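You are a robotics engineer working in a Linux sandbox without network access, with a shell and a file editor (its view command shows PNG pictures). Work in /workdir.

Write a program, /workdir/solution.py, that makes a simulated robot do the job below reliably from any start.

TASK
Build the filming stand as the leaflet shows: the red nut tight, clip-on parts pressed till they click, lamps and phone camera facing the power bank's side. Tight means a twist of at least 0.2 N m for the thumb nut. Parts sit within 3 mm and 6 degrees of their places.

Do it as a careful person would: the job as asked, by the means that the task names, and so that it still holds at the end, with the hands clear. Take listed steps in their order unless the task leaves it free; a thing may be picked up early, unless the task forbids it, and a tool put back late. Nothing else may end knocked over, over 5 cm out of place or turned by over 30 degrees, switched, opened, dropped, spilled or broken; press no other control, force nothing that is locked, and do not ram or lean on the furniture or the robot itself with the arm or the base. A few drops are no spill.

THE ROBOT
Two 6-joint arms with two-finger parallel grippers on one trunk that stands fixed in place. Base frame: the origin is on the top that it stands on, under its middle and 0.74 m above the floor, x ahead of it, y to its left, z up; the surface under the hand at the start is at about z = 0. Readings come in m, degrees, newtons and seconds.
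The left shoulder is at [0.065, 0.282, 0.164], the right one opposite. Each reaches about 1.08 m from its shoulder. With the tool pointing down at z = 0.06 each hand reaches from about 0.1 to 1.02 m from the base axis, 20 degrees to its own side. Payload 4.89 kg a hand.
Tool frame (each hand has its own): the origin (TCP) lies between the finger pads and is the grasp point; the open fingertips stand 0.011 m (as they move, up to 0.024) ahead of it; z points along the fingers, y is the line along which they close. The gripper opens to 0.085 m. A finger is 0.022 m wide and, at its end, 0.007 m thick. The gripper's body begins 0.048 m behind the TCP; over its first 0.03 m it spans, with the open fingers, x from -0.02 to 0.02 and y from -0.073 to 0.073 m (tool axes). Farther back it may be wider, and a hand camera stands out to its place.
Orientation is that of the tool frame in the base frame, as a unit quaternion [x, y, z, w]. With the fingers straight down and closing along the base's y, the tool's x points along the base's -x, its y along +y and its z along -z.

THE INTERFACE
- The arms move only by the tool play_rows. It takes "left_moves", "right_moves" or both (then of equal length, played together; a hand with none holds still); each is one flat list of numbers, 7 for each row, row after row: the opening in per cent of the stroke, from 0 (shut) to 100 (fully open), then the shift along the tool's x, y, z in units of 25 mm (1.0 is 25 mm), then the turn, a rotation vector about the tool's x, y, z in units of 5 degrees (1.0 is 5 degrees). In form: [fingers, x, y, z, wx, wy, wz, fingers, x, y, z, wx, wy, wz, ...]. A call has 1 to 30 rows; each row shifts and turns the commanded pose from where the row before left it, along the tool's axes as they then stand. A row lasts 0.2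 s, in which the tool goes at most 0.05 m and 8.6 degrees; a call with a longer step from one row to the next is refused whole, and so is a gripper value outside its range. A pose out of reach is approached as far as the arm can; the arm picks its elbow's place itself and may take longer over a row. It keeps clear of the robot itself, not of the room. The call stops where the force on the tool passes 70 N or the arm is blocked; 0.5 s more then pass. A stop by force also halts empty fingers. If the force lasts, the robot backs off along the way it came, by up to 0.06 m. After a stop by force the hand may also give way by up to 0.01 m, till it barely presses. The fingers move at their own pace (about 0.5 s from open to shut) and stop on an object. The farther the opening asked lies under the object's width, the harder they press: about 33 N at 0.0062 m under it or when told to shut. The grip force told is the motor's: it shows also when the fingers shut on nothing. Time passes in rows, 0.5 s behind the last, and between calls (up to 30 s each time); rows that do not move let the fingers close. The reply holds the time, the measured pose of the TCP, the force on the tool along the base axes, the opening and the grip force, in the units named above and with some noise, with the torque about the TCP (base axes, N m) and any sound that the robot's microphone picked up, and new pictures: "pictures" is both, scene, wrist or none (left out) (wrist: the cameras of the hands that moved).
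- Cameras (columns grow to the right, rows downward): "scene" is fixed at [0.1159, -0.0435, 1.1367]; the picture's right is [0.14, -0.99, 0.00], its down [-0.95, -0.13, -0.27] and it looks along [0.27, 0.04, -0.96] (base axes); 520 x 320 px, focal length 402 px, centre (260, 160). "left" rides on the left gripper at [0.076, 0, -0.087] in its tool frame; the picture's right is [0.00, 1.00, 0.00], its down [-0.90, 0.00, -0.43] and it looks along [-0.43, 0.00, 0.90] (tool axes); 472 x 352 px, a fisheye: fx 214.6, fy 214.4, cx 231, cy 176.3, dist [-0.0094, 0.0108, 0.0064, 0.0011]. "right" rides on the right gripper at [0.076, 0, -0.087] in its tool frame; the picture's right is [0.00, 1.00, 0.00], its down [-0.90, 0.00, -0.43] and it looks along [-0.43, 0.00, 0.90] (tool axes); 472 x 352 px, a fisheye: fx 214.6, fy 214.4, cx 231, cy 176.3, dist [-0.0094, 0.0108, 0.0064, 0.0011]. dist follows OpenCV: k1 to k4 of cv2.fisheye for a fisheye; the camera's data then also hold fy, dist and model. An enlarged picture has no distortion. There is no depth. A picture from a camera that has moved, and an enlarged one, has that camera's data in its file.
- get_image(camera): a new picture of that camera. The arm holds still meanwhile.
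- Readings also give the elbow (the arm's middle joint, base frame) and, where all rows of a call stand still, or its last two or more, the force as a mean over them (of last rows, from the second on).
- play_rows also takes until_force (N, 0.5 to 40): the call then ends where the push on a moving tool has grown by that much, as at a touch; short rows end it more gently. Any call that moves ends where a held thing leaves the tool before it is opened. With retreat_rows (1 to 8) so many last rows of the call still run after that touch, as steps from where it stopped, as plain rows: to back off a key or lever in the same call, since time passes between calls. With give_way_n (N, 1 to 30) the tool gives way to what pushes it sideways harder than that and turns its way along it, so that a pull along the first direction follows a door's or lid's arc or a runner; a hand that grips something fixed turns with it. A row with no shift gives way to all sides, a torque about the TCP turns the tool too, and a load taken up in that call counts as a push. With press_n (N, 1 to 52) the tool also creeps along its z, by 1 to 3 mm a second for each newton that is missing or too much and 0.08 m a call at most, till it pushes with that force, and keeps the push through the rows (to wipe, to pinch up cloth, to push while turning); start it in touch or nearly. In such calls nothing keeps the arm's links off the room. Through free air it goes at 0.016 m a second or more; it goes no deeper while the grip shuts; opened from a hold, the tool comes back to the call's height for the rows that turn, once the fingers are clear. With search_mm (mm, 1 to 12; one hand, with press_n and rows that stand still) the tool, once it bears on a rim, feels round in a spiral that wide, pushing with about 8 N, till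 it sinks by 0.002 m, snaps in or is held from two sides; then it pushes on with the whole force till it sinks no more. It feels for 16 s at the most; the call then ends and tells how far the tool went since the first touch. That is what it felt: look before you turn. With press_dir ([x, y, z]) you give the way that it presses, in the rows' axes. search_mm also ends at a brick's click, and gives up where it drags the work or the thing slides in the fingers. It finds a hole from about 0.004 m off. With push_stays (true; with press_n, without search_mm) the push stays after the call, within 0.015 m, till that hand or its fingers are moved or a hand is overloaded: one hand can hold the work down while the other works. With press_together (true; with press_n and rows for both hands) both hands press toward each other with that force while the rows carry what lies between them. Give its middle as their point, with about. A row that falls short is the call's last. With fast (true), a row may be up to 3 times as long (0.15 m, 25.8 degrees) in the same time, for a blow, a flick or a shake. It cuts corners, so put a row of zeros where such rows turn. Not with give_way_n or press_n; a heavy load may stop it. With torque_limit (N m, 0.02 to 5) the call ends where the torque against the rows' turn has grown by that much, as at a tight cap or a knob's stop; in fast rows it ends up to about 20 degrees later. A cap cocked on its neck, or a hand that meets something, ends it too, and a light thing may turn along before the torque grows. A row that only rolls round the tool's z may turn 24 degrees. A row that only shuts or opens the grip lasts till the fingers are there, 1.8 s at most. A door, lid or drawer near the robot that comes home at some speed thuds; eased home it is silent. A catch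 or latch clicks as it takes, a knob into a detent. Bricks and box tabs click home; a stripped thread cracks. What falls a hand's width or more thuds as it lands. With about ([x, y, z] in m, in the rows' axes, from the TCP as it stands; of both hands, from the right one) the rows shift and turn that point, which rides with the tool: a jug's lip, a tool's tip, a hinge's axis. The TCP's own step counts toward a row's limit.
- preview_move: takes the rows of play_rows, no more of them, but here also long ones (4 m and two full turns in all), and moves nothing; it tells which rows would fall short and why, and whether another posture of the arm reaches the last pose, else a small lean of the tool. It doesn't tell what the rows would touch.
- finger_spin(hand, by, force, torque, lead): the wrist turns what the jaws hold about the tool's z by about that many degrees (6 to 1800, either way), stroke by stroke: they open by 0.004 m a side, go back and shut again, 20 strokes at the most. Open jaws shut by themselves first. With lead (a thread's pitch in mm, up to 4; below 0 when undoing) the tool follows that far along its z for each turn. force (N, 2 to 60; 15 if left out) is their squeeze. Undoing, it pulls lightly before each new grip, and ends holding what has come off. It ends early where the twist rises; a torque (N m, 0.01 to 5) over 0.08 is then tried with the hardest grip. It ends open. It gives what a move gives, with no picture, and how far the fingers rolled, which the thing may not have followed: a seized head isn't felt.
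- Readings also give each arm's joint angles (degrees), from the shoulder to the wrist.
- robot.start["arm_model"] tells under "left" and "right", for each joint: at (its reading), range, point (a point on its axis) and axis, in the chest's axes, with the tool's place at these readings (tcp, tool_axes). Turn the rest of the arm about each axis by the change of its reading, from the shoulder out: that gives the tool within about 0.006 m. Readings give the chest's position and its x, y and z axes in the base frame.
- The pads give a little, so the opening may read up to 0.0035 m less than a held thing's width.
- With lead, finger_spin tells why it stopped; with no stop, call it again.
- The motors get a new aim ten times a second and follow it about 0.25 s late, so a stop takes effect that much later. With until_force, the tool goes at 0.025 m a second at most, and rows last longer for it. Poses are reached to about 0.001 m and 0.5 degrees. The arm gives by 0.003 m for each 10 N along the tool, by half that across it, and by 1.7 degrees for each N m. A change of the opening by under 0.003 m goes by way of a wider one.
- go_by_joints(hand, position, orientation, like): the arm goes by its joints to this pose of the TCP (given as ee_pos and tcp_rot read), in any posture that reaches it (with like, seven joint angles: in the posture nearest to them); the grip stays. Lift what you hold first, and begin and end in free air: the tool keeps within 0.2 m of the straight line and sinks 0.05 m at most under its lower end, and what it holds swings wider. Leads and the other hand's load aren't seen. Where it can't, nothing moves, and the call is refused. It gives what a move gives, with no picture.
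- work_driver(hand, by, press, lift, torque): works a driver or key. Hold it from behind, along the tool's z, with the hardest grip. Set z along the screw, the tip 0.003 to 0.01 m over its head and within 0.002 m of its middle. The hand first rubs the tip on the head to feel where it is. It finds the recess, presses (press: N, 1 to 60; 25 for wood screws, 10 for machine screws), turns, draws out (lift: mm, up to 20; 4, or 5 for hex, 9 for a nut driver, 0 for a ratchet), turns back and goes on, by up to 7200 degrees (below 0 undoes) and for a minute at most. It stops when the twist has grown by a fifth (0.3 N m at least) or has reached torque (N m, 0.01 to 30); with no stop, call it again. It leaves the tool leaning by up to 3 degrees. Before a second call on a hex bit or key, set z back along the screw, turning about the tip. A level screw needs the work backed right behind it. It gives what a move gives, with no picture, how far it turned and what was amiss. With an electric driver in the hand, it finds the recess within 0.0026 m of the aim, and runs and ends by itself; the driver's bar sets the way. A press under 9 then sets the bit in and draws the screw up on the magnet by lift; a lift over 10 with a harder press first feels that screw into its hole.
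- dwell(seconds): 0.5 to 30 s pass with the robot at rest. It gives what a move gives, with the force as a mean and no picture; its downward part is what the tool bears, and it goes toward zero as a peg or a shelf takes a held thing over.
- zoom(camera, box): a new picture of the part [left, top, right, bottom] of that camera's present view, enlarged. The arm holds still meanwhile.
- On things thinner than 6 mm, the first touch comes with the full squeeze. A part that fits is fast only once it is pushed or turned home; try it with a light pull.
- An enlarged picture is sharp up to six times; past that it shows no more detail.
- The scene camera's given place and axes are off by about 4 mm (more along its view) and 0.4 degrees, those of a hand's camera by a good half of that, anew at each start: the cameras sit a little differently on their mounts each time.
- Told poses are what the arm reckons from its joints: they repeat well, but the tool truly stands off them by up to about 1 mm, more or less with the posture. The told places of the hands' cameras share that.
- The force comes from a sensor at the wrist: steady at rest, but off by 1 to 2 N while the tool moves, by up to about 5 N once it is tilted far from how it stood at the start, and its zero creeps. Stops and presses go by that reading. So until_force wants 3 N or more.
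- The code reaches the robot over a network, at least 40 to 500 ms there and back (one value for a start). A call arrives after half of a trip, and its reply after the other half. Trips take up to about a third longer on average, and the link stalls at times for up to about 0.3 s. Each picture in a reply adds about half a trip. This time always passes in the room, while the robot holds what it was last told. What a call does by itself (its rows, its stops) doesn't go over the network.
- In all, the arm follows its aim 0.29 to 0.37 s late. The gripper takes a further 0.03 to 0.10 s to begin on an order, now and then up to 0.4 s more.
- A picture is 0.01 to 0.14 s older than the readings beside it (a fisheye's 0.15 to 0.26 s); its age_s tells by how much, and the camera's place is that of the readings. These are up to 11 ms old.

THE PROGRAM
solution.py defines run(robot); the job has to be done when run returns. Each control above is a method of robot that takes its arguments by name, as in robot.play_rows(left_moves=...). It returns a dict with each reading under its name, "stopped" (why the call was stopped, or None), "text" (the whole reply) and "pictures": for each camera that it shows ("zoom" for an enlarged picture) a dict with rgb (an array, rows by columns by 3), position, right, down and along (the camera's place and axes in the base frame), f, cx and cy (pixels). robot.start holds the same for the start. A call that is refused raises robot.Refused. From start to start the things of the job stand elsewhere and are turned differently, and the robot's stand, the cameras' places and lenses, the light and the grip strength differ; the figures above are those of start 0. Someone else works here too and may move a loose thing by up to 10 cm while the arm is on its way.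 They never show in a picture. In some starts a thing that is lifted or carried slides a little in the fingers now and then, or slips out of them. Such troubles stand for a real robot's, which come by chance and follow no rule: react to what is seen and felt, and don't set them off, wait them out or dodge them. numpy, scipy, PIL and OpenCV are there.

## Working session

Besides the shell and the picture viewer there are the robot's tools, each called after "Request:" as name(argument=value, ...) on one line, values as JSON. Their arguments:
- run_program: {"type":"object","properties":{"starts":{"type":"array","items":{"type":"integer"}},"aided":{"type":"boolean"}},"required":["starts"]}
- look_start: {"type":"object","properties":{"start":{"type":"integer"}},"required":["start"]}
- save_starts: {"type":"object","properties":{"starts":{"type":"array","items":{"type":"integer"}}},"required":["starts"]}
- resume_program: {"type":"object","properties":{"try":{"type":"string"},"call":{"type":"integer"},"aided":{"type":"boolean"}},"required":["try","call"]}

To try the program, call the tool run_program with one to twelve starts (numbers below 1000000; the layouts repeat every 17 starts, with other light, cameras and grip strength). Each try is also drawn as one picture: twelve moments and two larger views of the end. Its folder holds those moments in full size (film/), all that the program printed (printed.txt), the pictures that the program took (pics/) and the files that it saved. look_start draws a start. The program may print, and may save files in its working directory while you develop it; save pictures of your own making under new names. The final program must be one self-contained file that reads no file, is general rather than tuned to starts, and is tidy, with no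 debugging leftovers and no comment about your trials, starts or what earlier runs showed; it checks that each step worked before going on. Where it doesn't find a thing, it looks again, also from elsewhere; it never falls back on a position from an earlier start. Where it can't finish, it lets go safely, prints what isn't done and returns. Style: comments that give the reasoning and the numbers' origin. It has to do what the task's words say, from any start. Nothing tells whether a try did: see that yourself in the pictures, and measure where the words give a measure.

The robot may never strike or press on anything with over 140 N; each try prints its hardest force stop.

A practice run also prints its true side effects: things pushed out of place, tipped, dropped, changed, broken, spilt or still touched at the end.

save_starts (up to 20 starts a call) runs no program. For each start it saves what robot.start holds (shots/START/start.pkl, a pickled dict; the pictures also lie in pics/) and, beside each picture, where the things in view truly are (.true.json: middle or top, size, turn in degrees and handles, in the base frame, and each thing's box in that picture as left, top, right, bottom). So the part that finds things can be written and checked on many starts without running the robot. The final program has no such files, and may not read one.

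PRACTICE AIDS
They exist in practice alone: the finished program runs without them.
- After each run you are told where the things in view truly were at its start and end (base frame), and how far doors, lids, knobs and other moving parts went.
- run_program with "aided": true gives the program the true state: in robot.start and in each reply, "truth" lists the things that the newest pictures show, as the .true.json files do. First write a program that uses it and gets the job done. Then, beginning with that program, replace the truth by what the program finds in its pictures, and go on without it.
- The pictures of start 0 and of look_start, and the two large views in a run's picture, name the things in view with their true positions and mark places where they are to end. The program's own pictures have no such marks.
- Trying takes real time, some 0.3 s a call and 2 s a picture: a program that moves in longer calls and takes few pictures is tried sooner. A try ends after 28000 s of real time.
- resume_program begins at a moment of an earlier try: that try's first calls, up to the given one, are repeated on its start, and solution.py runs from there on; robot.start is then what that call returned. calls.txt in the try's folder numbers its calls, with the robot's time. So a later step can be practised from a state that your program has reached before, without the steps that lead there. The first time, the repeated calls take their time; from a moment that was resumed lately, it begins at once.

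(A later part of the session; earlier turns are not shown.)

Request:
run_program(starts=[72,74,75,76,77,78,79,80,81,82,83,84], aided=true)

```text
start 72: the program ran to its end; ended at 1089 s after 502 calls; force stops 0; side effects: none; picture: runs/027_start72/film.png
truly, at the start (base frame, m): cast foot middle [0.332, -0.026, 0.02], turned -126.0 degrees; power bank middle [0.246, 0.202, 0.011], turned -135.0 degrees; cross bar middle [0.55, 0.123, 0.016], turned -89.0 degrees; purple phone middle [0.447, 0.367, 0.043], turned -82.0 degrees; blue filter middle [0.382, 0.402, 0.044], turned -82.0 degrees; orange filter middle [0.393, 0.321, 0.044], turned -82.0 degrees; square column middle [0.26, 0.308, 0.064], turned -108.0 degrees; thumb nut middle [0.171, 0.087, 0.006], turned 142.0 degrees; phone cradle middle [0.184, 0.475, 0.016], turned -55.0 degrees; video lamp middle [0.145, -0.043, 0.033], turned 84.0 degrees; video lamp middle [0.312, -0.226, 0.033], turned -15.0 degrees; microphone middle [0.409, -0.223, 0.038], turned 103.0 degrees; foam windshield middle [0.545, -0.238, 0.02], turned -2.0 degrees; leaflet middle [0.714, 0.033, 0.133], turned -88.0 degrees; bar rest middle [0.49, -0.007, 0.006], turned -90.0 degrees; slotted block middle [0.422, 0.329, 0.014], turned -82.0 degrees
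truly, at the end (base frame, m): cast foot middle [0.332, -0.026, 0.02], turned -126.0 degrees; power bank middle [0.303, -0.005, 0.027], turned -126.0 degrees; cross bar middle [0.55, 0.123, 0.016], turned -89.0 degrees; purple phone middle [0.447, 0.367, 0.043], turned -82.0 degrees; blue filter middle [0.382, 0.402, 0.044], turned -82.0 degrees; orange filter middle [0.393, 0.321, 0.044], turned -82.0 degrees; square column middle [0.07, 0.043, 0.015], turned 18.0 degrees; thumb nut middle [0.171, 0.087, 0.006], turned 142.0 degrees; phone cradle middle [0.184, 0.475, 0.016], turned -55.0 degrees; video lamp middle [0.145, -0.043, 0.033], turned 84.0 degrees; video lamp middle [0.312, -0.226, 0.033], turned -15.0 degrees; microphone middle [0.409, -0.223, 0.038], turned 103.0 degrees; foam windshield middle [0.545, -0.238, 0.02], turned -2.0 degrees
Trying again: the column slipped out of the fingers.
Trying again: the right arm fell short by 48 mm (stopped in row 30 (left hand): the held thing left the tool; the commanded pose is now the measured one).
Trying again: the column is no longer where it was.
Trying again: the column is no longer where it was.
Trying again: the column is no longer where it was.
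Trying again: the column is no longer where it was.
Trying again: the column is no longer where it was.
Trying again: the column is no longer where it was.
Trying again: the column is no longer where it was.
Trying again: the column is no longer where it was.
Trying again: the column is no longer where it was.
Trying again: the column is no longer where it was.
Not done: 12 tries at the column failed; the column isn't mounted; the bar isn't mounted; the nut isn't mounted; the cradle isn't mounted; the microphone isn't mounted; the left lamp isn't mounted; the right lamp isn't mounted; the windshield isn't mounted; the blue filter isn't mounted; the orange filter isn't mounted; the phone isn't mounted.

start 74: the program ran to its end; ended at 1713 s after 886 calls; force stops 0; side effects: none; picture: runs/027_start74/film.png
truly, at the start (base frame, m): cast foot middle [0.301, -0.086, 0.02], turned -85.0 degrees; power bank middle [0.127, -0.05, 0.011], turned 161.0 degrees; cross bar middle [0.44, -0.165, 0.022], turned -89.0 degrees; purple phone middle [0.375, 0.304, 0.043], turned -93.0 degrees; blue filter middle [0.317, 0.35, 0.044], turned -93.0 degrees; orange filter middle [0.313, 0.268, 0.044], turned -93.0 degrees; square column middle [0.48, 0.303, 0.064], turned 177.0 degrees; thumb nut middle [0.261, -0.28, 0.006], turned -140.0 degrees; video lamp middle [0.181, -0.38, 0.033], turned 136.0 degrees; video lamp middle [0.298, -0.355, 0.033], turned 78.0 degrees; microphone middle [0.131, -0.185, 0.038], turned -58.0 degrees; foam windshield middle [0.14, -0.132, 0.02], turned 84.0 degrees; leaflet middle [0.632, 0.053, 0.133], turned -91.0 degrees; slotted block middle [0.343, 0.271, 0.014], turned -93.0 degrees; bar rest middle [0.44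, -0.165, 0.006], turned -89.0 degrees
truly, at the end (base frame, m): cast foot middle [0.301, -0.086, 0.02], turned -85.0 degrees; power bank middle [0.265, -0.089, 0.027], turned 95.0 degrees; cross bar middle [0.317, -0.085, 0.136], turned -84.0 degrees; purple phone middle [0.3, -0.087, 0.182], turned -85.0 degrees; blue filter middle [0.291, 0.035, 0.184], turned -85.0 degrees; orange filter middle [0.316, -0.208, 0.184], turned -85.0 degrees; square column middle [0.331, -0.083, 0.08], turned 95.0 degrees; thumb nut middle [0.331, -0.083, 0.14], turned -88.0 degrees; phone cradle middle [0.3, -0.086, 0.15], turned -84.0 degrees; video lamp middle [0.328, -0.206, 0.167], turned -84.0 degrees; video lamp middle [0.304, 0.037, 0.167], turned -84.0 degrees; microphone middle [0.338, -0.143, 0.172], turned -69.0 degrees; foam windshield middle [0.338, -0.143, 0.205], turned 79.0 degrees
Trying again: the fingers closed to 0 mm at the right lamp.
The stand is built.

start 75: the simulator could not run this start; take another

start 76: the program ran to its end; ended at 1420 s after 728 calls; force stops 0; side effects: none; picture: runs/027_start76/film.png
truly, at the start (base frame, m): cast foot middle [0.35, 0.049, 0.02], turned -81.0 degrees; power bank middle [0.122, 0.09, 0.011], turned -151.0 degrees; cross bar middle [0.506, -0.01, 0.022], turned -91.0 degrees; purple phone middle [0.443, 0.402, 0.043], turned -72.0 degrees; blue filter middle [0.373, 0.424, 0.044], turned -72.0 degrees; orange filter middle [0.398, 0.346, 0.044], turned -72.0 degrees; square column middle [0.488, 0.262, 0.074], turned 106.0 degrees; thumb nut middle [0.366, -0.376, 0.006], turned -26.0 degrees; phone cradle middle [0.27, 0.364, 0.016], turned 147.0 degrees;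 video lamp middle [0.299, -0.326, 0.033], turned -141.0 degrees; video lamp middle [0.512, -0.306, 0.033], turned 8.0 degrees; microphone middle [0.391, -0.163, 0.038], turned -1.0 degrees; foam windshield middle [0.232, -0.105, 0.02], turned 99.0 degrees; bar rest middle [0.506, -0.01, 0.006], turned -91.0 degrees; slotted block middle [0.425, 0.359, 0.014], turned -72.0 degrees; leaflet middle [0.688, 0.112, 0.133], turned -85.0 degrees
truly, at the end (base frame, m): cast foot middle [0.35, 0.049, 0.02], turned -82.0 degrees; power bank middle [0.314, 0.044, 0.027], turned -81.0 degrees; cross bar middle [0.366, 0.052, 0.136], turned -82.0 degrees; purple phone middle [0.349, 0.049, 0.182], turned -82.0 degrees; blue filter middle [0.335, 0.17, 0.184], turned -81.0 degrees; orange filter middle [0.37, -0.071, 0.184], turned -81.0 degrees; square column middle [0.379, 0.054, 0.08], turned 99.0 degrees; thumb nut middle [0.379, 0.054, 0.14], turned 17.0 degrees; phone cradle middle [0.349, 0.049, 0.15], turned 98.0 degrees; video lamp middle [0.347, 0.172, 0.167], turned -82.0 degrees; video lamp middle [0.382, -0.069, 0.167], turned -81.0 degrees; microphone middle [0.389, -0.006, 0.172], turned -9.0 degrees; foam windshield middle [0.389, -0.006, 0.205], turned 86.0 degrees; slotted block middle [0.426, 0.36, 0.014], turned -72.0 degrees
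Trying again: the column is no longer where it was.
The stand is built.

start 77: the program ran to its end; ended at 1619 s after 911 calls; force stops 0; side effects: none; picture: runs/027_start77/film.png
truly, at the start (base frame, m): cast foot middle [0.327, -0.038, 0.02], turned -154.0 degrees; power bank middle [0.632, 0.239, 0.011], turned -155.0 degrees; cross bar middle [0.493, -0.062, 0.022], turned -95.0 degrees; purple phone middle [0.437, 0.261, 0.043], turned -90.0 degrees; blue filter middle [0.377, 0.304, 0.044], turned -90.0 degrees; orange filter middle [0.377, 0.222, 0.044], turned -90.0 degrees; square column middle [0.188, 0.244, 0.064], turned -77.0 degrees; thumb nut middle [0.275, -0.284, 0.006], turned -179.0 degrees; phone cradle middle [0.201, 0.39, 0.016], turned 98.0 degrees; video lamp middle [0.352, -0.198, 0.033], turned 162.0 degrees; video lamp middle [0.507, -0.336, 0.033], turned -42.0 degrees; microphone middle [0.403, -0.34, 0.038], turned 2.0 degrees; foam windshield middle [0.168, -0.011, 0.02], turned -4.0 degrees; leaflet middle [0.678, -0.116, 0.133], turned -86.0 degrees; bar rest middle [0.493, -0.062, 0.006], turned -95.0 degrees; slotted block middle [0.407, 0.226, 0.014], turned -90.0 degrees
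truly, at the end (base frame, m): cast foot middle [0.326, -0.039, 0.02], turned -155.0 degrees; power bank middle [0.311, -0.006, 0.027], turned -155.0 degrees; cross bar middle [0.332, -0.052, 0.136], turned -154.0 degrees; purple phone middle [0.437, 0.261, 0.043], turned -90.0 degrees; blue filter middle [0.377, 0.304, 0.044], turned -90.0 degrees; orange filter middle [0.377, 0.222, 0.044], turned -90.0 degrees; square column middle [0.338, -0.065, 0.08], turned -155.0 degrees; thumb nut middle [0.338, -0.064, 0.14], turned -121.0 degrees; phone cradle middle [0.324, -0.036, 0.149], turned -154.0 degrees; video lamp middle [0.441, 0.003, 0.167], turned -154.0 degrees; video lamp middle [0.221, -0.103, 0.167], turned -154.0 degrees; microphone middle [0.284, -0.091, 0.172], turned 44.0 degrees; foam windshield middle [0.281, -0.102, 0.221], turned -38.0 degrees
Trying again: the windshield stopped 16 mm short of its seat.
Trying again: the windshield stopped 18 mm short of its seat.
Not done: there is no room to put the windshield down; the windshield isn't mounted; the blue filter isn't mounted; the orange filter isn't mounted; the phone isn't mounted.

start 78: the program ran to its end; ended at 1872 s after 1256 calls; force stops 0; side effects: fs lamp0 is still touched; picture: runs/027_start78/film.png
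truly, at the start (base frame, m): cast foot middle [0.223, -0.002, 0.02], turned -39.0 degrees; power bank middle [0.275, 0.489, 0.011], turned 52.0 degrees; cross bar middle [0.479, 0.016, 0.022], turned -87.0 degrees; purple phone middle [0.438, 0.366, 0.043], turned -94.0 degrees; blue filter middle [0.381, 0.413, 0.044], turned -94.0 degrees; orange filter middle [0.375, 0.331, 0.044], turned -94.0 degrees; square column middle [0.384, 0.056, 0.064], turned -47.0 degrees; thumb nut middle [0.466, -0.221, 0.006], turned 13.0 degrees; phone cradle middle [0.172, 0.307, 0.016], turned 2.0 degrees; video lamp middle [0.172, -0.199, 0.033], turned 106.0 degrees; video lamp middle [0.303, -0.229, 0.033], turned 52.0 degrees; foam windshield middle [0.458, -0.307, 0.02], turned 101.0 degrees; leaflet middle [0.678, -0.014, 0.133], turned -78.0 degrees; slotted block middle [0.405, 0.333, 0.014], turned -94.0 degrees; bar rest middle [0.479, 0.016, 0.006], turned -87.0 degrees
truly, at the end (base frame, m): cast foot middle [0.222, -0.001, 0.02], turned -39.0 degrees; power bank middle [0.2, -0.03, 0.027], turned -39.0 degrees; cross bar middle [0.33, -0.028, 0.253], turned -100.0 degrees; purple phone middle [0.438, 0.366, 0.043], turned -94.0 degrees; blue filter middle [0.381, 0.413, 0.044], turned -94.0 degrees; orange filter middle [0.375, 0.331, 0.044], turned -94.0 degrees; square column middle [0.304, -0.001, 0.208], turned -100.0 degrees; thumb nut middle [0.342, -0.027, 0.246], turned 17.0 degrees; phone cradle middle [0.326, -0.037, 0.272], turned -101.0 degrees; video lamp middle [0.329, -0.149, 0.219], turned -100.0 degrees; video lamp middle [0.368, 0.066, 0.327], turned -100.0 degrees; microphone middle [0.354, -0.093, 0.239], turned -111.0 degrees; foam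 windshield middle [0.458, -0.307, 0.02], turned 101.0 degrees; bar rest middle [0.503, 0.003, 0.006], turned -71.0 degrees; leaflet middle [0.705, -0.008, 0.133], turned -73.0 degrees
Trying again: the microphone slipped out of the fingers.
Trying again: the microphone stands otherwise than was planned for.
Trying again: the right lamp stopped 14 mm short of its seat.
Trying again: the right arm fell short by 5 mm (stopped in row 9 (right hand): the force on the tool changed by as much as was asked; the commanded pose now lies on the row's line, as far along as the tool got).
Trying again: the right lamp slipped out of the fingers.

start 79: the simulator could not run this start; take another

start 80: the program ran to its end; ended at 1693 s after 864 calls; force stops 0; side effects: fs lamp0 is still touched; picture: runs/027_start80/film.png
truly, at the start (base frame, m): cast foot middle [0.221, 0.056, 0.02], turned -174.0 degrees; power bank middle [0.184, 0.256, 0.011], turned 11.0 degrees; cross bar middle [0.505, -0.032, 0.02], turned -84.0 degrees; purple phone middle [0.396, 0.32, 0.043], turned -89.0 degrees; blue filter middle [0.335, 0.362, 0.044], turned -89.0 degrees; orange filter middle [0.336, 0.28, 0.044], turned -89.0 degrees; thumb nut middle [0.092, -0.06, 0.006], turned -56.0 degrees; phone cradle middle [0.382, 0.098, 0.016], turned 164.0 degrees; video lamp middle [0.493, -0.438, 0.033], turned 82.0 degrees; video lamp middle [0.193, -0.27, 0.033], turned 48.0 degrees; microphone middle [0.313, -0.235, 0.038], turned -151.0 degrees; foam windshield middle [0.158, -0.129, 0.02], turned 13.0 degrees; leaflet middle [0.669, -0.019, 0.133], turned -92.0 degrees; bar rest middle [0.462, -0.046, 0.006], turned -87.0 degrees; slotted block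 middle [0.366, 0.285, 0.014], turned -89.0 degrees
truly, at the end (base frame, m): cast foot middle [0.221, 0.056, 0.02], turned -174.0 degrees; power bank middle [0.217, 0.092, 0.027], turned 6.0 degrees; cross bar middle [0.217, -0.172, 0.035], turned -53.0 degrees; purple phone middle [0.396, 0.32, 0.043], turned -89.0 degrees; orange filter middle [0.336, 0.28, 0.044], turned -89.0 degrees; square column middle [0.263, -0.138, 0.03], turned -53.0 degrees; thumb nut middle [0.218, -0.171, 0.05], turned 74.0 degrees; phone cradle middle [0.202, -0.183, 0.023], turned -53.0 degrees; video lamp middle [0.324, -0.12, 0.058], turned 90.0 degrees; video lamp middle [0.185, -0.275, 0.033], turned 47.0 degrees; microphone middle [0.229, -0.236, 0.063], turned 0.0 degrees; foam windshield middle [0.084, -0.172, 0.02], turned -36.0 degrees; bar rest middle [0.463, -0.049, 0.006], turned -87.0 degrees; leaflet middle [0.669, -0.019, 0.133], turned -92.0 degrees; slotted block middle [0.366, 0.285, 0.014], turned -89.0 degrees
Trying again: the bar is no longer where it was.
Trying again: the left lamp isn't seen in its place.
Trying again: the left lamp and its place can't be made out.
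Not done: the foot is nowhere to be seen; the left arm fell short by 17 mm (stopped in row 2 (left hand): the force on the tool changed by as much as was asked; the commanded pose now lies on the row's line, as far along as the tool got); the left lamp isn't mounted; the right lamp isn't mounted; the windshield isn't mounted; the blue filter isn't mounted; the orange filter isn't mounted; the phone isn't mounted.

start 81: the simulator could not run this start; take another

start 82: the simulator could not run this start; take another

start 83: the program did not end by itself; ended at 27 s after 40 calls; force stops 0; side effects: none; picture: runs/027_start83/film.png
truly, at the start (base frame, m): cast foot middle [0.231, 0.085, 0.02], turned 83.0 degrees; power bank middle [0.324, 0.336, 0.011], turned 94.0 degrees; cross bar middle [0.564, -0.091, 0.019], turned -89.0 degrees; purple phone middle [0.463, 0.362, 0.043], turned -88.0 degrees; blue filter middle [0.401, 0.403, 0.044], turned -88.0 degrees; orange filter middle [0.404, 0.321, 0.044], turned -88.0 degrees; square column middle [0.216, 0.367, 0.064], turned -48.0 degrees; thumb nut middle [0.348, -0.114, 0.006], turned 161.0 degrees; phone cradle middle [0.309, 0.477, 0.016], turned -129.0 degrees; video lamp middle [0.45, -0.212, 0.033], turned -97.0 degrees; video lamp middle [0.217, -0.122, 0.033], turned -170.0 degrees; microphone middle [0.328, -0.205, 0.038], turned 96.0 degrees; foam windshield middle [0.51, -0.384, 0.02], turned -106.0 degrees; leaflet middle [0.719, -0.021, 0.133], turned -88.0 degrees; slotted block middle [0.434, 0.326, 0.014], turned -88.0 degrees; bar rest middle [0.561, 0.054, 0.006], turned -89.0 degrees
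truly, at the end (base frame, m): cast foot middle [0.231, 0.085, 0.02], turned 83.0 degrees; power bank middle [0.324, 0.336, 0.011], turned 94.0 degrees; cross bar middle [0.564, -0.091, 0.019], turned -89.0 degrees; purple phone middle [0.463, 0.362, 0.043], turned -88.0 degrees; blue filter middle [0.401, 0.403, 0.044], turned -88.0 degrees; orange filter middle [0.404, 0.321, 0.044], turned -88.0 degrees; square column middle [0.216, 0.367, 0.064], turned -48.0 degrees; thumb nut middle [0.348, -0.114, 0.006], turned 161.0 degrees; phone cradle middle [0.309, 0.477, 0.016], turned -129.0 degrees; video lamp middle [0.45, -0.212, 0.033], turned -97.0 degrees; video lamp middle [0.217, -0.122, 0.033], turned -170.0 degrees; microphone middle [0.328, -0.205, 0.038], turned 96.0 degrees; foam windshield middle [0.51, -0.384, 0.02], turned -106.0 degrees; slotted block middle [0.434, 0.326, 0.014], turned -88.0 degrees

start 84: the program did not end by itself; ended at 30 s after 40 calls; force stops 0; side effects: none; picture: runs/027_start84/film.png
truly, at the start (base frame, m): cast foot middle [0.28, 0.038, 0.02], turned 93.0 degrees; power bank middle [0.139, 0.077, 0.011], turned 98.0 degrees; cross bar middle [0.485, -0.163, 0.02], turned -78.0 degrees; purple phone middle [0.399, 0.314, 0.043], turned -81.0 degrees; blue filter middle [0.333, 0.347, 0.044], turned -81.0 degrees; orange filter middle [0.346, 0.266, 0.044], turned -81.0 degrees; square column middle [0.187, 0.389, 0.064], turned 25.0 degrees; thumb nut middle [0.408, -0.395, 0.006], turned 161.0 degrees; phone cradle middle [0.196, 0.267, 0.016], turned -36.0 degrees; video lamp middle [0.204, -0.227, 0.033], turned -126.0 degrees; video lamp middle [0.242, -0.112, 0.033], turned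 -86.0 degrees; microphone middle [0.291, -0.215, 0.038], turned 4.0 degrees; leaflet middle [0.662, -0.021, 0.133], turned -91.0 degrees; bar rest middle [0.496, -0.035, 0.006], turned -95.0 degrees; slotted block middle [0.375, 0.275, 0.014], turned -81.0 degrees
truly, at the end (base frame, m): cast foot middle [0.28, 0.038, 0.02], turned 93.0 degrees; power bank middle [0.139, 0.077, 0.011], turned 98.0 degrees; cross bar middle [0.485, -0.163, 0.02], turned -78.0 degrees; purple phone middle [0.399, 0.314, 0.043], turned -81.0 degrees; blue filter middle [0.333, 0.347, 0.044], turned -81.0 degrees; orange filter middle [0.346, 0.266, 0.044], turned -81.0 degrees; square column middle [0.187, 0.389, 0.064], turned 25.0 degrees; thumb nut middle [0.408, -0.395, 0.006], turned 161.0 degrees; phone cradle middle [0.196, 0.267, 0.016], turned -36.0 degrees; video lamp middle [0.204, -0.227, 0.033], turned -126.0 degrees; video lamp middle [0.242, -0.112, 0.033], turned -86.0 degrees; microphone middle [0.291, -0.215, 0.038], turned 4.0 degrees; foam windshield middle [0.062, -0.271, 0.02], turned 68.0 degrees
```

```bash
cd /workdir; ls runs | grep 027; for s in 83 84; do echo "--- $s"; ls runs/027_start$s | head -20; tail -n 5 runs/027_start$s/printed.txt | head -c 800; tail -n 8 runs/027_start$s/log.txt | head -c 1500; done; free -m; df -h /workdir /tmp | head; for s in 72 74 76 77 78 80; do tail -n 1 runs/027_start$s/log.txt | head -c 200; done
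```

```text
027_start72
027_start74
027_start75
027_start76
027_start77
027_start78
027_start79
027_start80
027_start81
027_start82
027_start83
027_start84
--- 83
calls.txt
film
film.png
log.txt
pics
printed.txt
rec.pkl
solution.py
--- 84
calls.txt
film
film.png
log.txt
pics
printed.txt
rec.pkl
solution.py
               total        used        free      shared  buff/cache   available
Mem:            3984         366        3522          13         324        3617
Swap:              0           0           0
Filesystem      Size  Used Avail Use% Mounted on
/dev/vda        252G  5.1G   77G   7% /
/dev/vda        252G  5.1G   77G   7% /
END 502 2085s clicks 0
END 886 3129s clicks 6
END 728 2602s clicks 6
END 911 3428s clicks 4

END 864 3384s clicks 2
```

```bash
cd /workdir; dmesg 2>/dev/null | tail -n 15 | cut -c1-220; for s in 75 79 81 82; do echo "--- $s"; ls -la runs/027_start$s | head -12; tail -n 3 runs/027_start$s/printed.txt 2>/dev/null | head -c 600; tail -n 3 runs/027_start$s/log.txt 2>/dev/null| head -c 600; done; tail -n 3 runs/027_start83/calls.txt | cut -c1-200; ls -la --time-style=full-iso runs/027_start83 runs/027_start83/pics | head -30
```

```text
--- 75
total 1716
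drwxr-xr-x  4 agent agent    4096 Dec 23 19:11 .
drwxr-xr-x 98 agent agent    4096 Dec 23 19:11 ..
drwxr-xr-x  2 agent agent    4096 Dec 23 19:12 .link
-rw-r--r--  1 agent agent       0 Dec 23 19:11 log.txt
drwxr-xr-x  2 agent agent    4096 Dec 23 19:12 pics
-rw-r--r--  1 agent agent       0 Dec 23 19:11 printed.txt
-rw-r--r--  1 agent agent 1601334 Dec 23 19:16 rec.pkl
-rw-r--r--  1 agent agent  138613 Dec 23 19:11 solution.py
--- 79
total 1724
drwxr-xr-x  4 agent agent    4096 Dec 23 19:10 .
drwxr-xr-x 98 agent agent    4096 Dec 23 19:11 ..
drwxr-xr-x  2 agent agent    4096 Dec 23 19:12 .link
-rw-r--r--  1 agent agent       0 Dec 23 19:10 log.txt
drwxr-xr-x  2 agent agent    4096 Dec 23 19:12 pics
-rw-r--r--  1 agent agent       0 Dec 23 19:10 printed.txt
-rw-r--r--  1 agent agent 1607128 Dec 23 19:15 rec.pkl
-rw-r--r--  1 agent agent  138613 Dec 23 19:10 solution.py
--- 81
total 1720
drwxr-xr-x  4 agent agent    4096 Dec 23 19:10 .
drwxr-xr-x 98 agent agent    4096 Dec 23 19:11 ..
drwxr-xr-x  2 agent agent    4096 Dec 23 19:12 .link
-rw-r--r--  1 agent agent       0 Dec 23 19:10 log.txt
drwxr-xr-x  2 agent agent    4096 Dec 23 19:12 pics
-rw-r--r--  1 agent agent       0 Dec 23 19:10 printed.txt
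-rw-r--r--  1 agent agent 1602715 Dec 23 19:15 rec.pkl
-rw-r--r--  1 agent agent  138613 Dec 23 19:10 solution.py
--- 82
total 1724
drwxr-xr-x  4 agent agent    4096 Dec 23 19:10 .
drwxr-xr-x 98 agent agent    4096 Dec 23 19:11 ..
drwxr-xr-x  2 agent agent    4096 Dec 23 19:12 .link
-rw-r--r--  1 agent agent       0 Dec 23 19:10 log.txt
drwxr-xr-x  2 agent agent    4096 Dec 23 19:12 pics
-rw-r--r--  1 agent agent       0 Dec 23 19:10 printed.txt
-rw-r--r--  1 agent agent 1605930 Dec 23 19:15 rec.pkl
-rw-r--r--  1 agent agent  138613 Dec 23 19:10 solution.py
38 23.0 s preview_move
39 26.4 s play_rows
40 27.3 s play_rows
runs/027_start83:
total 2872
drwxr-xr-x  4 agent agent    4096 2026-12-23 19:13:28.369475362 +0000 .
drwxr-xr-x 98 agent agent    4096 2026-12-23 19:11:28.737470990 +0000 ..
-rw-r--r--  1 agent agent     666 1970-01-01 00:00:00.000000000 +0000 calls.txt
drwxr-xr-x  2 agent agent    4096 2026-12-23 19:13:26.981475312 +0000 film
-rw-r--r--  1 agent agent 1175863 1970-01-01 00:00:00.000000000 +0000 film.png
-rw-r--r--  1 agent agent       0 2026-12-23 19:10:28.581468791 +0000 log.txt
drwxr-xr-x  2 agent agent    4096 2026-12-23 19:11:44.281918087 +0000 pics
-rw-r--r--  1 agent agent       0 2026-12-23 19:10:28.322837815 +0000 printed.txt
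-rw-r--r--  1 agent agent 1599899 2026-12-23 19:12:29.437473209 +0000 rec.pkl
-rw-r--r--  1 agent agent  138613 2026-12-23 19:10:27.774893668 +0000 solution.py

runs/027_start83/pics:
total 7124
drwxr-xr-x 2 agent agent   4096 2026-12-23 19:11:44.281918087 +0000 .
drwxr-xr-x 4 agent agent   4096 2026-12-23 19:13:28.369475362 +0000 ..
-rw-r--r-- 1 agent agent    272 1970-01-01 00:00:00.000000000 +0000 000_left.json
-rw-r--r-- 1 agent agent 189708 1970-01-01 00:00:00.000000000 +0000 000_left.png
-rw-r--r-- 1 agent agent    267 1970-01-01 00:00:00.000000000 +0000 000_right.json
-rw-r--r-- 1 agent agent 248615 1970-01-01 00:00:00.000000000 +0000 000_right.png
-rw-r--r-- 1 agent agent    199 1970-01-01 00:00:00.000000000 +0000 000_scene.json
-rw-r--r-- 1 agent agent 289528 1970-01-01 00:00:00.000000000 +0000 000_scene.png
-rw-r--r-- 1 agent agent    196 1970-01-01 00:00:00.000000000 +0000 001_zoom.json
-rw-r--r-- 1 agent agent 231347 1970-01-01 00:00:00.000000000 +0000 001_zoom.png
-rw-r--r-- 1 agent agent    197 1970-01-01 00:00:00.000000000 +0000 002_zoom.json
-rw-r--r-- 1 agent agent 205479 1970-01-01 00:00:00.000000000 +0000 002_zoom.png
-rw-r--r-- 1 agent agent    193 1970-01-01 00:00:00.000000000 +0000 003_zoom.json
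-rw-r--r-- 1 agent agent 299087 1970-01-01 00:00:00.000000000 +0000 003_zoom.png
-rw-r--r-- 1 agent agent    191 1970-01-01 00:00:00.000000000 +0000 004_zoom.json
```

```bash
cd /workdir; cut -c1-230 runs/027_start72/log.txt | head -n 90 | head -c 12000
```

```text
  spot blue filter [[0.28, 0.3]] 20v True [0.384, 0.402, 0.044] yaw 93 lean 0 *** WRONG 2 mm -5 deg
== power bank call 40 847s clicks 0
  look0 power bank: [-2.2, 0.7, 0.3] [0.0, 0.0, 0.1] score 0.88 sup 0.76 seen 0.88 f846
  picked power bank right tilt 0/0 firm #51 w44.2 F[-0.0, -0.8, 0.5]
  look1 power bank held: [0.3, -0.0, -0.1] [0.0, -0.0, 0.0] score 0.89 sup 0.80 seen 0.76 f606
  look2 power bank held: [0.5, -0.1, -0.4] [-0.1, -0.1, 0.1] score 0.93 sup 0.86 seen 0.76 f606
  look3 foot: [1.6, -0.8, -0.0] [0.0, 0.0, -0.1] score 0.71 sup 0.69 seen 0.63 f1007
  inserted: off [-0.2, -0.1, 0.4] [0.2, 0.1, 0.2]
  look4 power bank: [0.3, -0.1, 1.0] [-0.1, 0.9, -0.0] score 0.95 sup 0.93 seen 0.76 f856
== column call 87 940s clicks 0
  look5 column: [-0.3, -1.1, -0.0] [0.0, 0.0, 0.4] score 0.69 sup 0.65 seen 0.75 f1371
  picked column left tilt 0/0 firm #104 w35.8 F[-0.2, 0.5, 1.5]
!! Trying again: the column slipped out of the fingers.
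   truth column [([0.258, 0.308, 0.067], -108.0, 'tilt', 1, [0.002, 0.131])] noted [0.26, 0.308, 0.093]
  spot column [[0.03, 0.03], [0.43, 0.58]] 3v True [0.557, 0.172, 0.035] yaw 149 lean 74 truth [([0.277, 0.339, 0.184], 155.0, 'tilt', 14, [0.116, 0.251])]
  spot column [[-0.0, -0.0], [0.11, 0.17]] 6v False  yaw 0 lean 0 truth [([0.574, 0.203, 0.132], 159.0, 'tilt', 13, [0.064, 0.199])]
   #133 preview r row 10: the arm would meet the other arm; short by 0.103 m and 2.0 deg
   #140 t236 r  p[192.2, 318.3, 273.1] F[0.0, -0.4, -0.3] M[0.08, 0.01, 0.02] w56.3 stopped in row 30 (left hand): the held thing left the tool ['thud']
!! Trying again: the right arm fell short by 48 mm (stopped in row 30 (left hand): the held thing left the tool; the commanded pose is now the measured one).
   truth column [([0.07, 0.043, 0.015], 18.0, 'tilt', 86, [-0.008, 0.038])] noted [0.557, 0.172, 0.035]
  spot column [[0.11, 0.22], [0.39, 0.52]] 3v True [0.704, 0.021, 0.142] yaw 159 lean 33 truth [([0.07, 0.043, 0.015], 18.0, 'tilt', 86, [-0.008, 0.038])]
  spot column [[0.11, 0.21], [0.26, 0.34]] 4v True [0.675, 0.02, 0.102] yaw 3 lean 86 truth [([0.07, 0.043, 0.015], 18.0, 'tilt', 86, [-0.008, 0.038])]
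  look6 column: [2.5, 0.1, 4.0] [0.3, -2.4, -0.8] score 0.36 sup 0.22 seen 0.97 f635
!! Trying again: the column is no longer where it was.
   truth column [([0.07, 0.043, 0.015], 18.0, 'tilt', 86, [-0.008, 0.038])] noted [0.675, 0.02, 0.102]
  spot column [[0.12, 0.23], [0.28, 0.34]] 3v True [0.676, 0.013, 0.101] yaw 93 lean 86 truth [([0.07, 0.043, 0.015], 18.0, 'tilt', 86, [-0.008, 0.038])]
  spot column [[0.12, 0.2], [0.25, 0.32]] 6v True [0.676, 0.024, 0.095] yaw 102 lean 91 truth [([0.07, 0.043, 0.015], 18.0, 'tilt', 86, [-0.008, 0.038])]
  look7 column: [-0.1, 3.7, 5.1] [1.4, 0.0, 0.0] score 0.29 sup 0.16 seen 0.85 f604
!! Trying again: the column is no longer where it was.
   truth column [([0.07, 0.043, 0.015], 18.0, 'tilt', 86, [-0.008, 0.038])] noted [0.676, 0.024, 0.095]
  spot column [[0.14, 0.26], [0.27, 0.37]] 3v True [0.676, 0.026, 0.1] yaw -90 lean 86 truth [([0.07, 0.043, 0.015], 18.0, 'tilt', 86, [-0.008, 0.038])]
  spot column [[0.12, 0.21], [0.26, 0.32]] 6v True [0.676, 0.03, 0.1] yaw -89 lean 86 truth [([0.07, 0.043, 0.015], 18.0, 'tilt', 86, [-0.008, 0.038])]
  look8 column: [-0.2, 0.2, 4.8] [0.4, 0.4, -0.6] score 0.39 sup 0.27 seen 0.98 f640
!! Trying again: the column is no longer where it was.
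   truth column [([0.07, 0.043, 0.015], 18.0, 'tilt', 86, [-0.008, 0.038])] noted [0.676, 0.03, 0.1]
  spot column [[0.14, 0.25], [0.26, 0.36]] 3v True [0.675, 0.03, 0.098] yaw -87 lean 86 truth [([0.07, 0.043, 0.015], 18.0, 'tilt', 86, [-0.008, 0.038])]
  spot column [[0.12, 0.21], [0.26, 0.34]] 6v True [0.676, 0.032, 0.099] yaw 106 lean 88 truth [([0.07, 0.043, 0.015], 18.0, 'tilt', 86, [-0.008, 0.038])]
  look9 column: [-0.2, 0.2, 5.7] [0.3, -0.2, 0.6] score 0.38 sup 0.28 seen 1.00 f599
!! Trying again: the column is no longer where it was.
   truth column [([0.07, 0.043, 0.015], 18.0, 'tilt', 86, [-0.008, 0.038])] noted [0.676, 0.032, 0.099]
  spot column [[0.13, 0.24], [0.27, 0.38]] 3v True [0.676, 0.038, 0.098] yaw -91 lean 86 truth [([0.07, 0.043, 0.015], 18.0, 'tilt', 86, [-0.008, 0.038])]
  spot column [[0.1, 0.18], [0.27, 0.33]] 6v True [0.675, 0.031, 0.102] yaw -87 lean 86 truth [([0.07, 0.043, 0.015], 18.0, 'tilt', 86, [-0.008, 0.038])]
  look10 column: [-0.7, 2.3, 1.0] [2.1, 0.6, -0.5] score 0.35 sup 0.18 seen 0.97 f649
!! Trying again: the column is no longer where it was.
   truth column [([0.07, 0.043, 0.015], 18.0, 'tilt', 86, [-0.008, 0.038])] noted [0.675, 0.031, 0.102]
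  spot column [[0.13, 0.26], [0.28, 0.38]] 3v True [0.676, 0.038, 0.099] yaw 144 lean 88 truth [([0.07, 0.043, 0.015], 18.0, 'tilt', 86, [-0.008, 0.038])]
  spot column [[0.11, 0.19], [0.27, 0.34]] 6v True [0.675, 0.031, 0.1] yaw -70 lean 89 truth [([0.07, 0.043, 0.015], 18.0, 'tilt', 86, [-0.008, 0.038])]
  look11 column: [0.1, 2.7, 5.3] [2.9, -0.0, -0.1] score 0.35 sup 0.27 seen 1.00 f662
!! Trying again: the column is no longer where it was.
   truth column [([0.07, 0.043, 0.015], 18.0, 'tilt', 86, [-0.008, 0.038])] noted [0.675, 0.031, 0.1]
  spot column [[0.13, 0.25], [0.28, 0.39]] 3v True [0.676, 0.037, 0.099] yaw 126 lean 88 truth [([0.07, 0.043, 0.015], 18.0, 'tilt', 86, [-0.008, 0.038])]
  spot column [[0.11, 0.2], [0.26, 0.33]] 6v True [0.676, 0.03, 0.098] yaw -89 lean 86 truth [([0.07, 0.043, 0.015], 18.0, 'tilt', 86, [-0.008, 0.038])]
  look12 column: [0.2, 1.1, 5.1] [0.4, 0.1, -0.9] score 0.38 sup 0.26 seen 0.98 f646
!! Trying again: the column is no longer where it was.
   truth column [([0.07, 0.043, 0.015], 18.0, 'tilt', 86, [-0.008, 0.038])] noted [0.676, 0.03, 0.098]
  spot column [[0.14, 0.25], [0.27, 0.37]] 3v True [0.674, 0.03, 0.102] yaw -87 lean 86 truth [([0.07, 0.043, 0.015], 18.0, 'tilt', 86, [-0.008, 0.038])]
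  spot column [[0.12, 0.21], [0.28, 0.32]] 6v True [0.675, 0.031, 0.101] yaw -87 lean 86 truth [([0.07, 0.043, 0.015], 18.0, 'tilt', 86, [-0.008, 0.038])]
  look13 column: [-0.2, 2.7, 5.4] [2.6, 0.5, -0.6] score 0.38 sup 0.27 seen 0.96 f647
!! Trying again: the column is no longer where it was.
   truth column [([0.07, 0.043, 0.015], 18.0, 'tilt', 86, [-0.008, 0.038])] noted [0.675, 0.031, 0.101]
  spot column [[0.14, 0.26], [0.28, 0.39]] 3v True [0.676, 0.038, 0.098] yaw -91 lean 86 truth [([0.07, 0.043, 0.015], 18.0, 'tilt', 86, [-0.008, 0.038])]
  spot column [[0.11, 0.19], [0.27, 0.33]] 6v True [0.675, 0.031, 0.1] yaw -87 lean 86 truth [([0.07, 0.043, 0.015], 18.0, 'tilt', 86, [-0.008, 0.038])]
  look14 column: [0.0, 1.1, 0.7] [2.6, 0.1, 0.0] score 0.31 sup 0.17 seen 0.95 f640
!! Trying again: the column is no longer where it was.
   truth column [([0.07, 0.043, 0.015], 18.0, 'tilt', 86, [-0.008, 0.038])] noted [0.675, 0.031, 0.1]
  spot column [[0.13, 0.25], [0.27, 0.36]] 3v True [0.675, 0.031, 0.101] yaw -90 lean 86 truth [([0.07, 0.043, 0.015], 18.0, 'tilt', 86, [-0.008, 0.038])]
  spot column [[0.11, 0.2], [0.25, 0.31]] 6v True [0.673, 0.03, 0.104] yaw -92 lean 86 truth [([0.07, 0.043, 0.015], 18.0, 'tilt', 86, [-0.008, 0.038])]
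  look15 column: [0.3, 2.3, 1.9] [-0.4, -0.2, -0.2] score 0.38 sup 0.13 seen 0.98 f734
!! Trying again: the column is no longer where it was.
   truth column [([0.07, 0.043, 0.015], 18.0, 'tilt', 86, [-0.008, 0.038])] noted [0.673, 0.03, 0.104]
!! Not done: 12 tries at the column failed; the column isn't mounted; the bar isn't mounted; the nut isn't mounted; the cradle isn't mounted; the microphone isn't mounted; the left lamp isn't mounted; the right lamp isn't mounted;
   truth column [([0.07, 0.043, 0.015], 18.0, 'tilt', 86, [-0.008, 0.038])] noted [0.673, 0.03, 0.104]
END 502 2085s clicks 0
```

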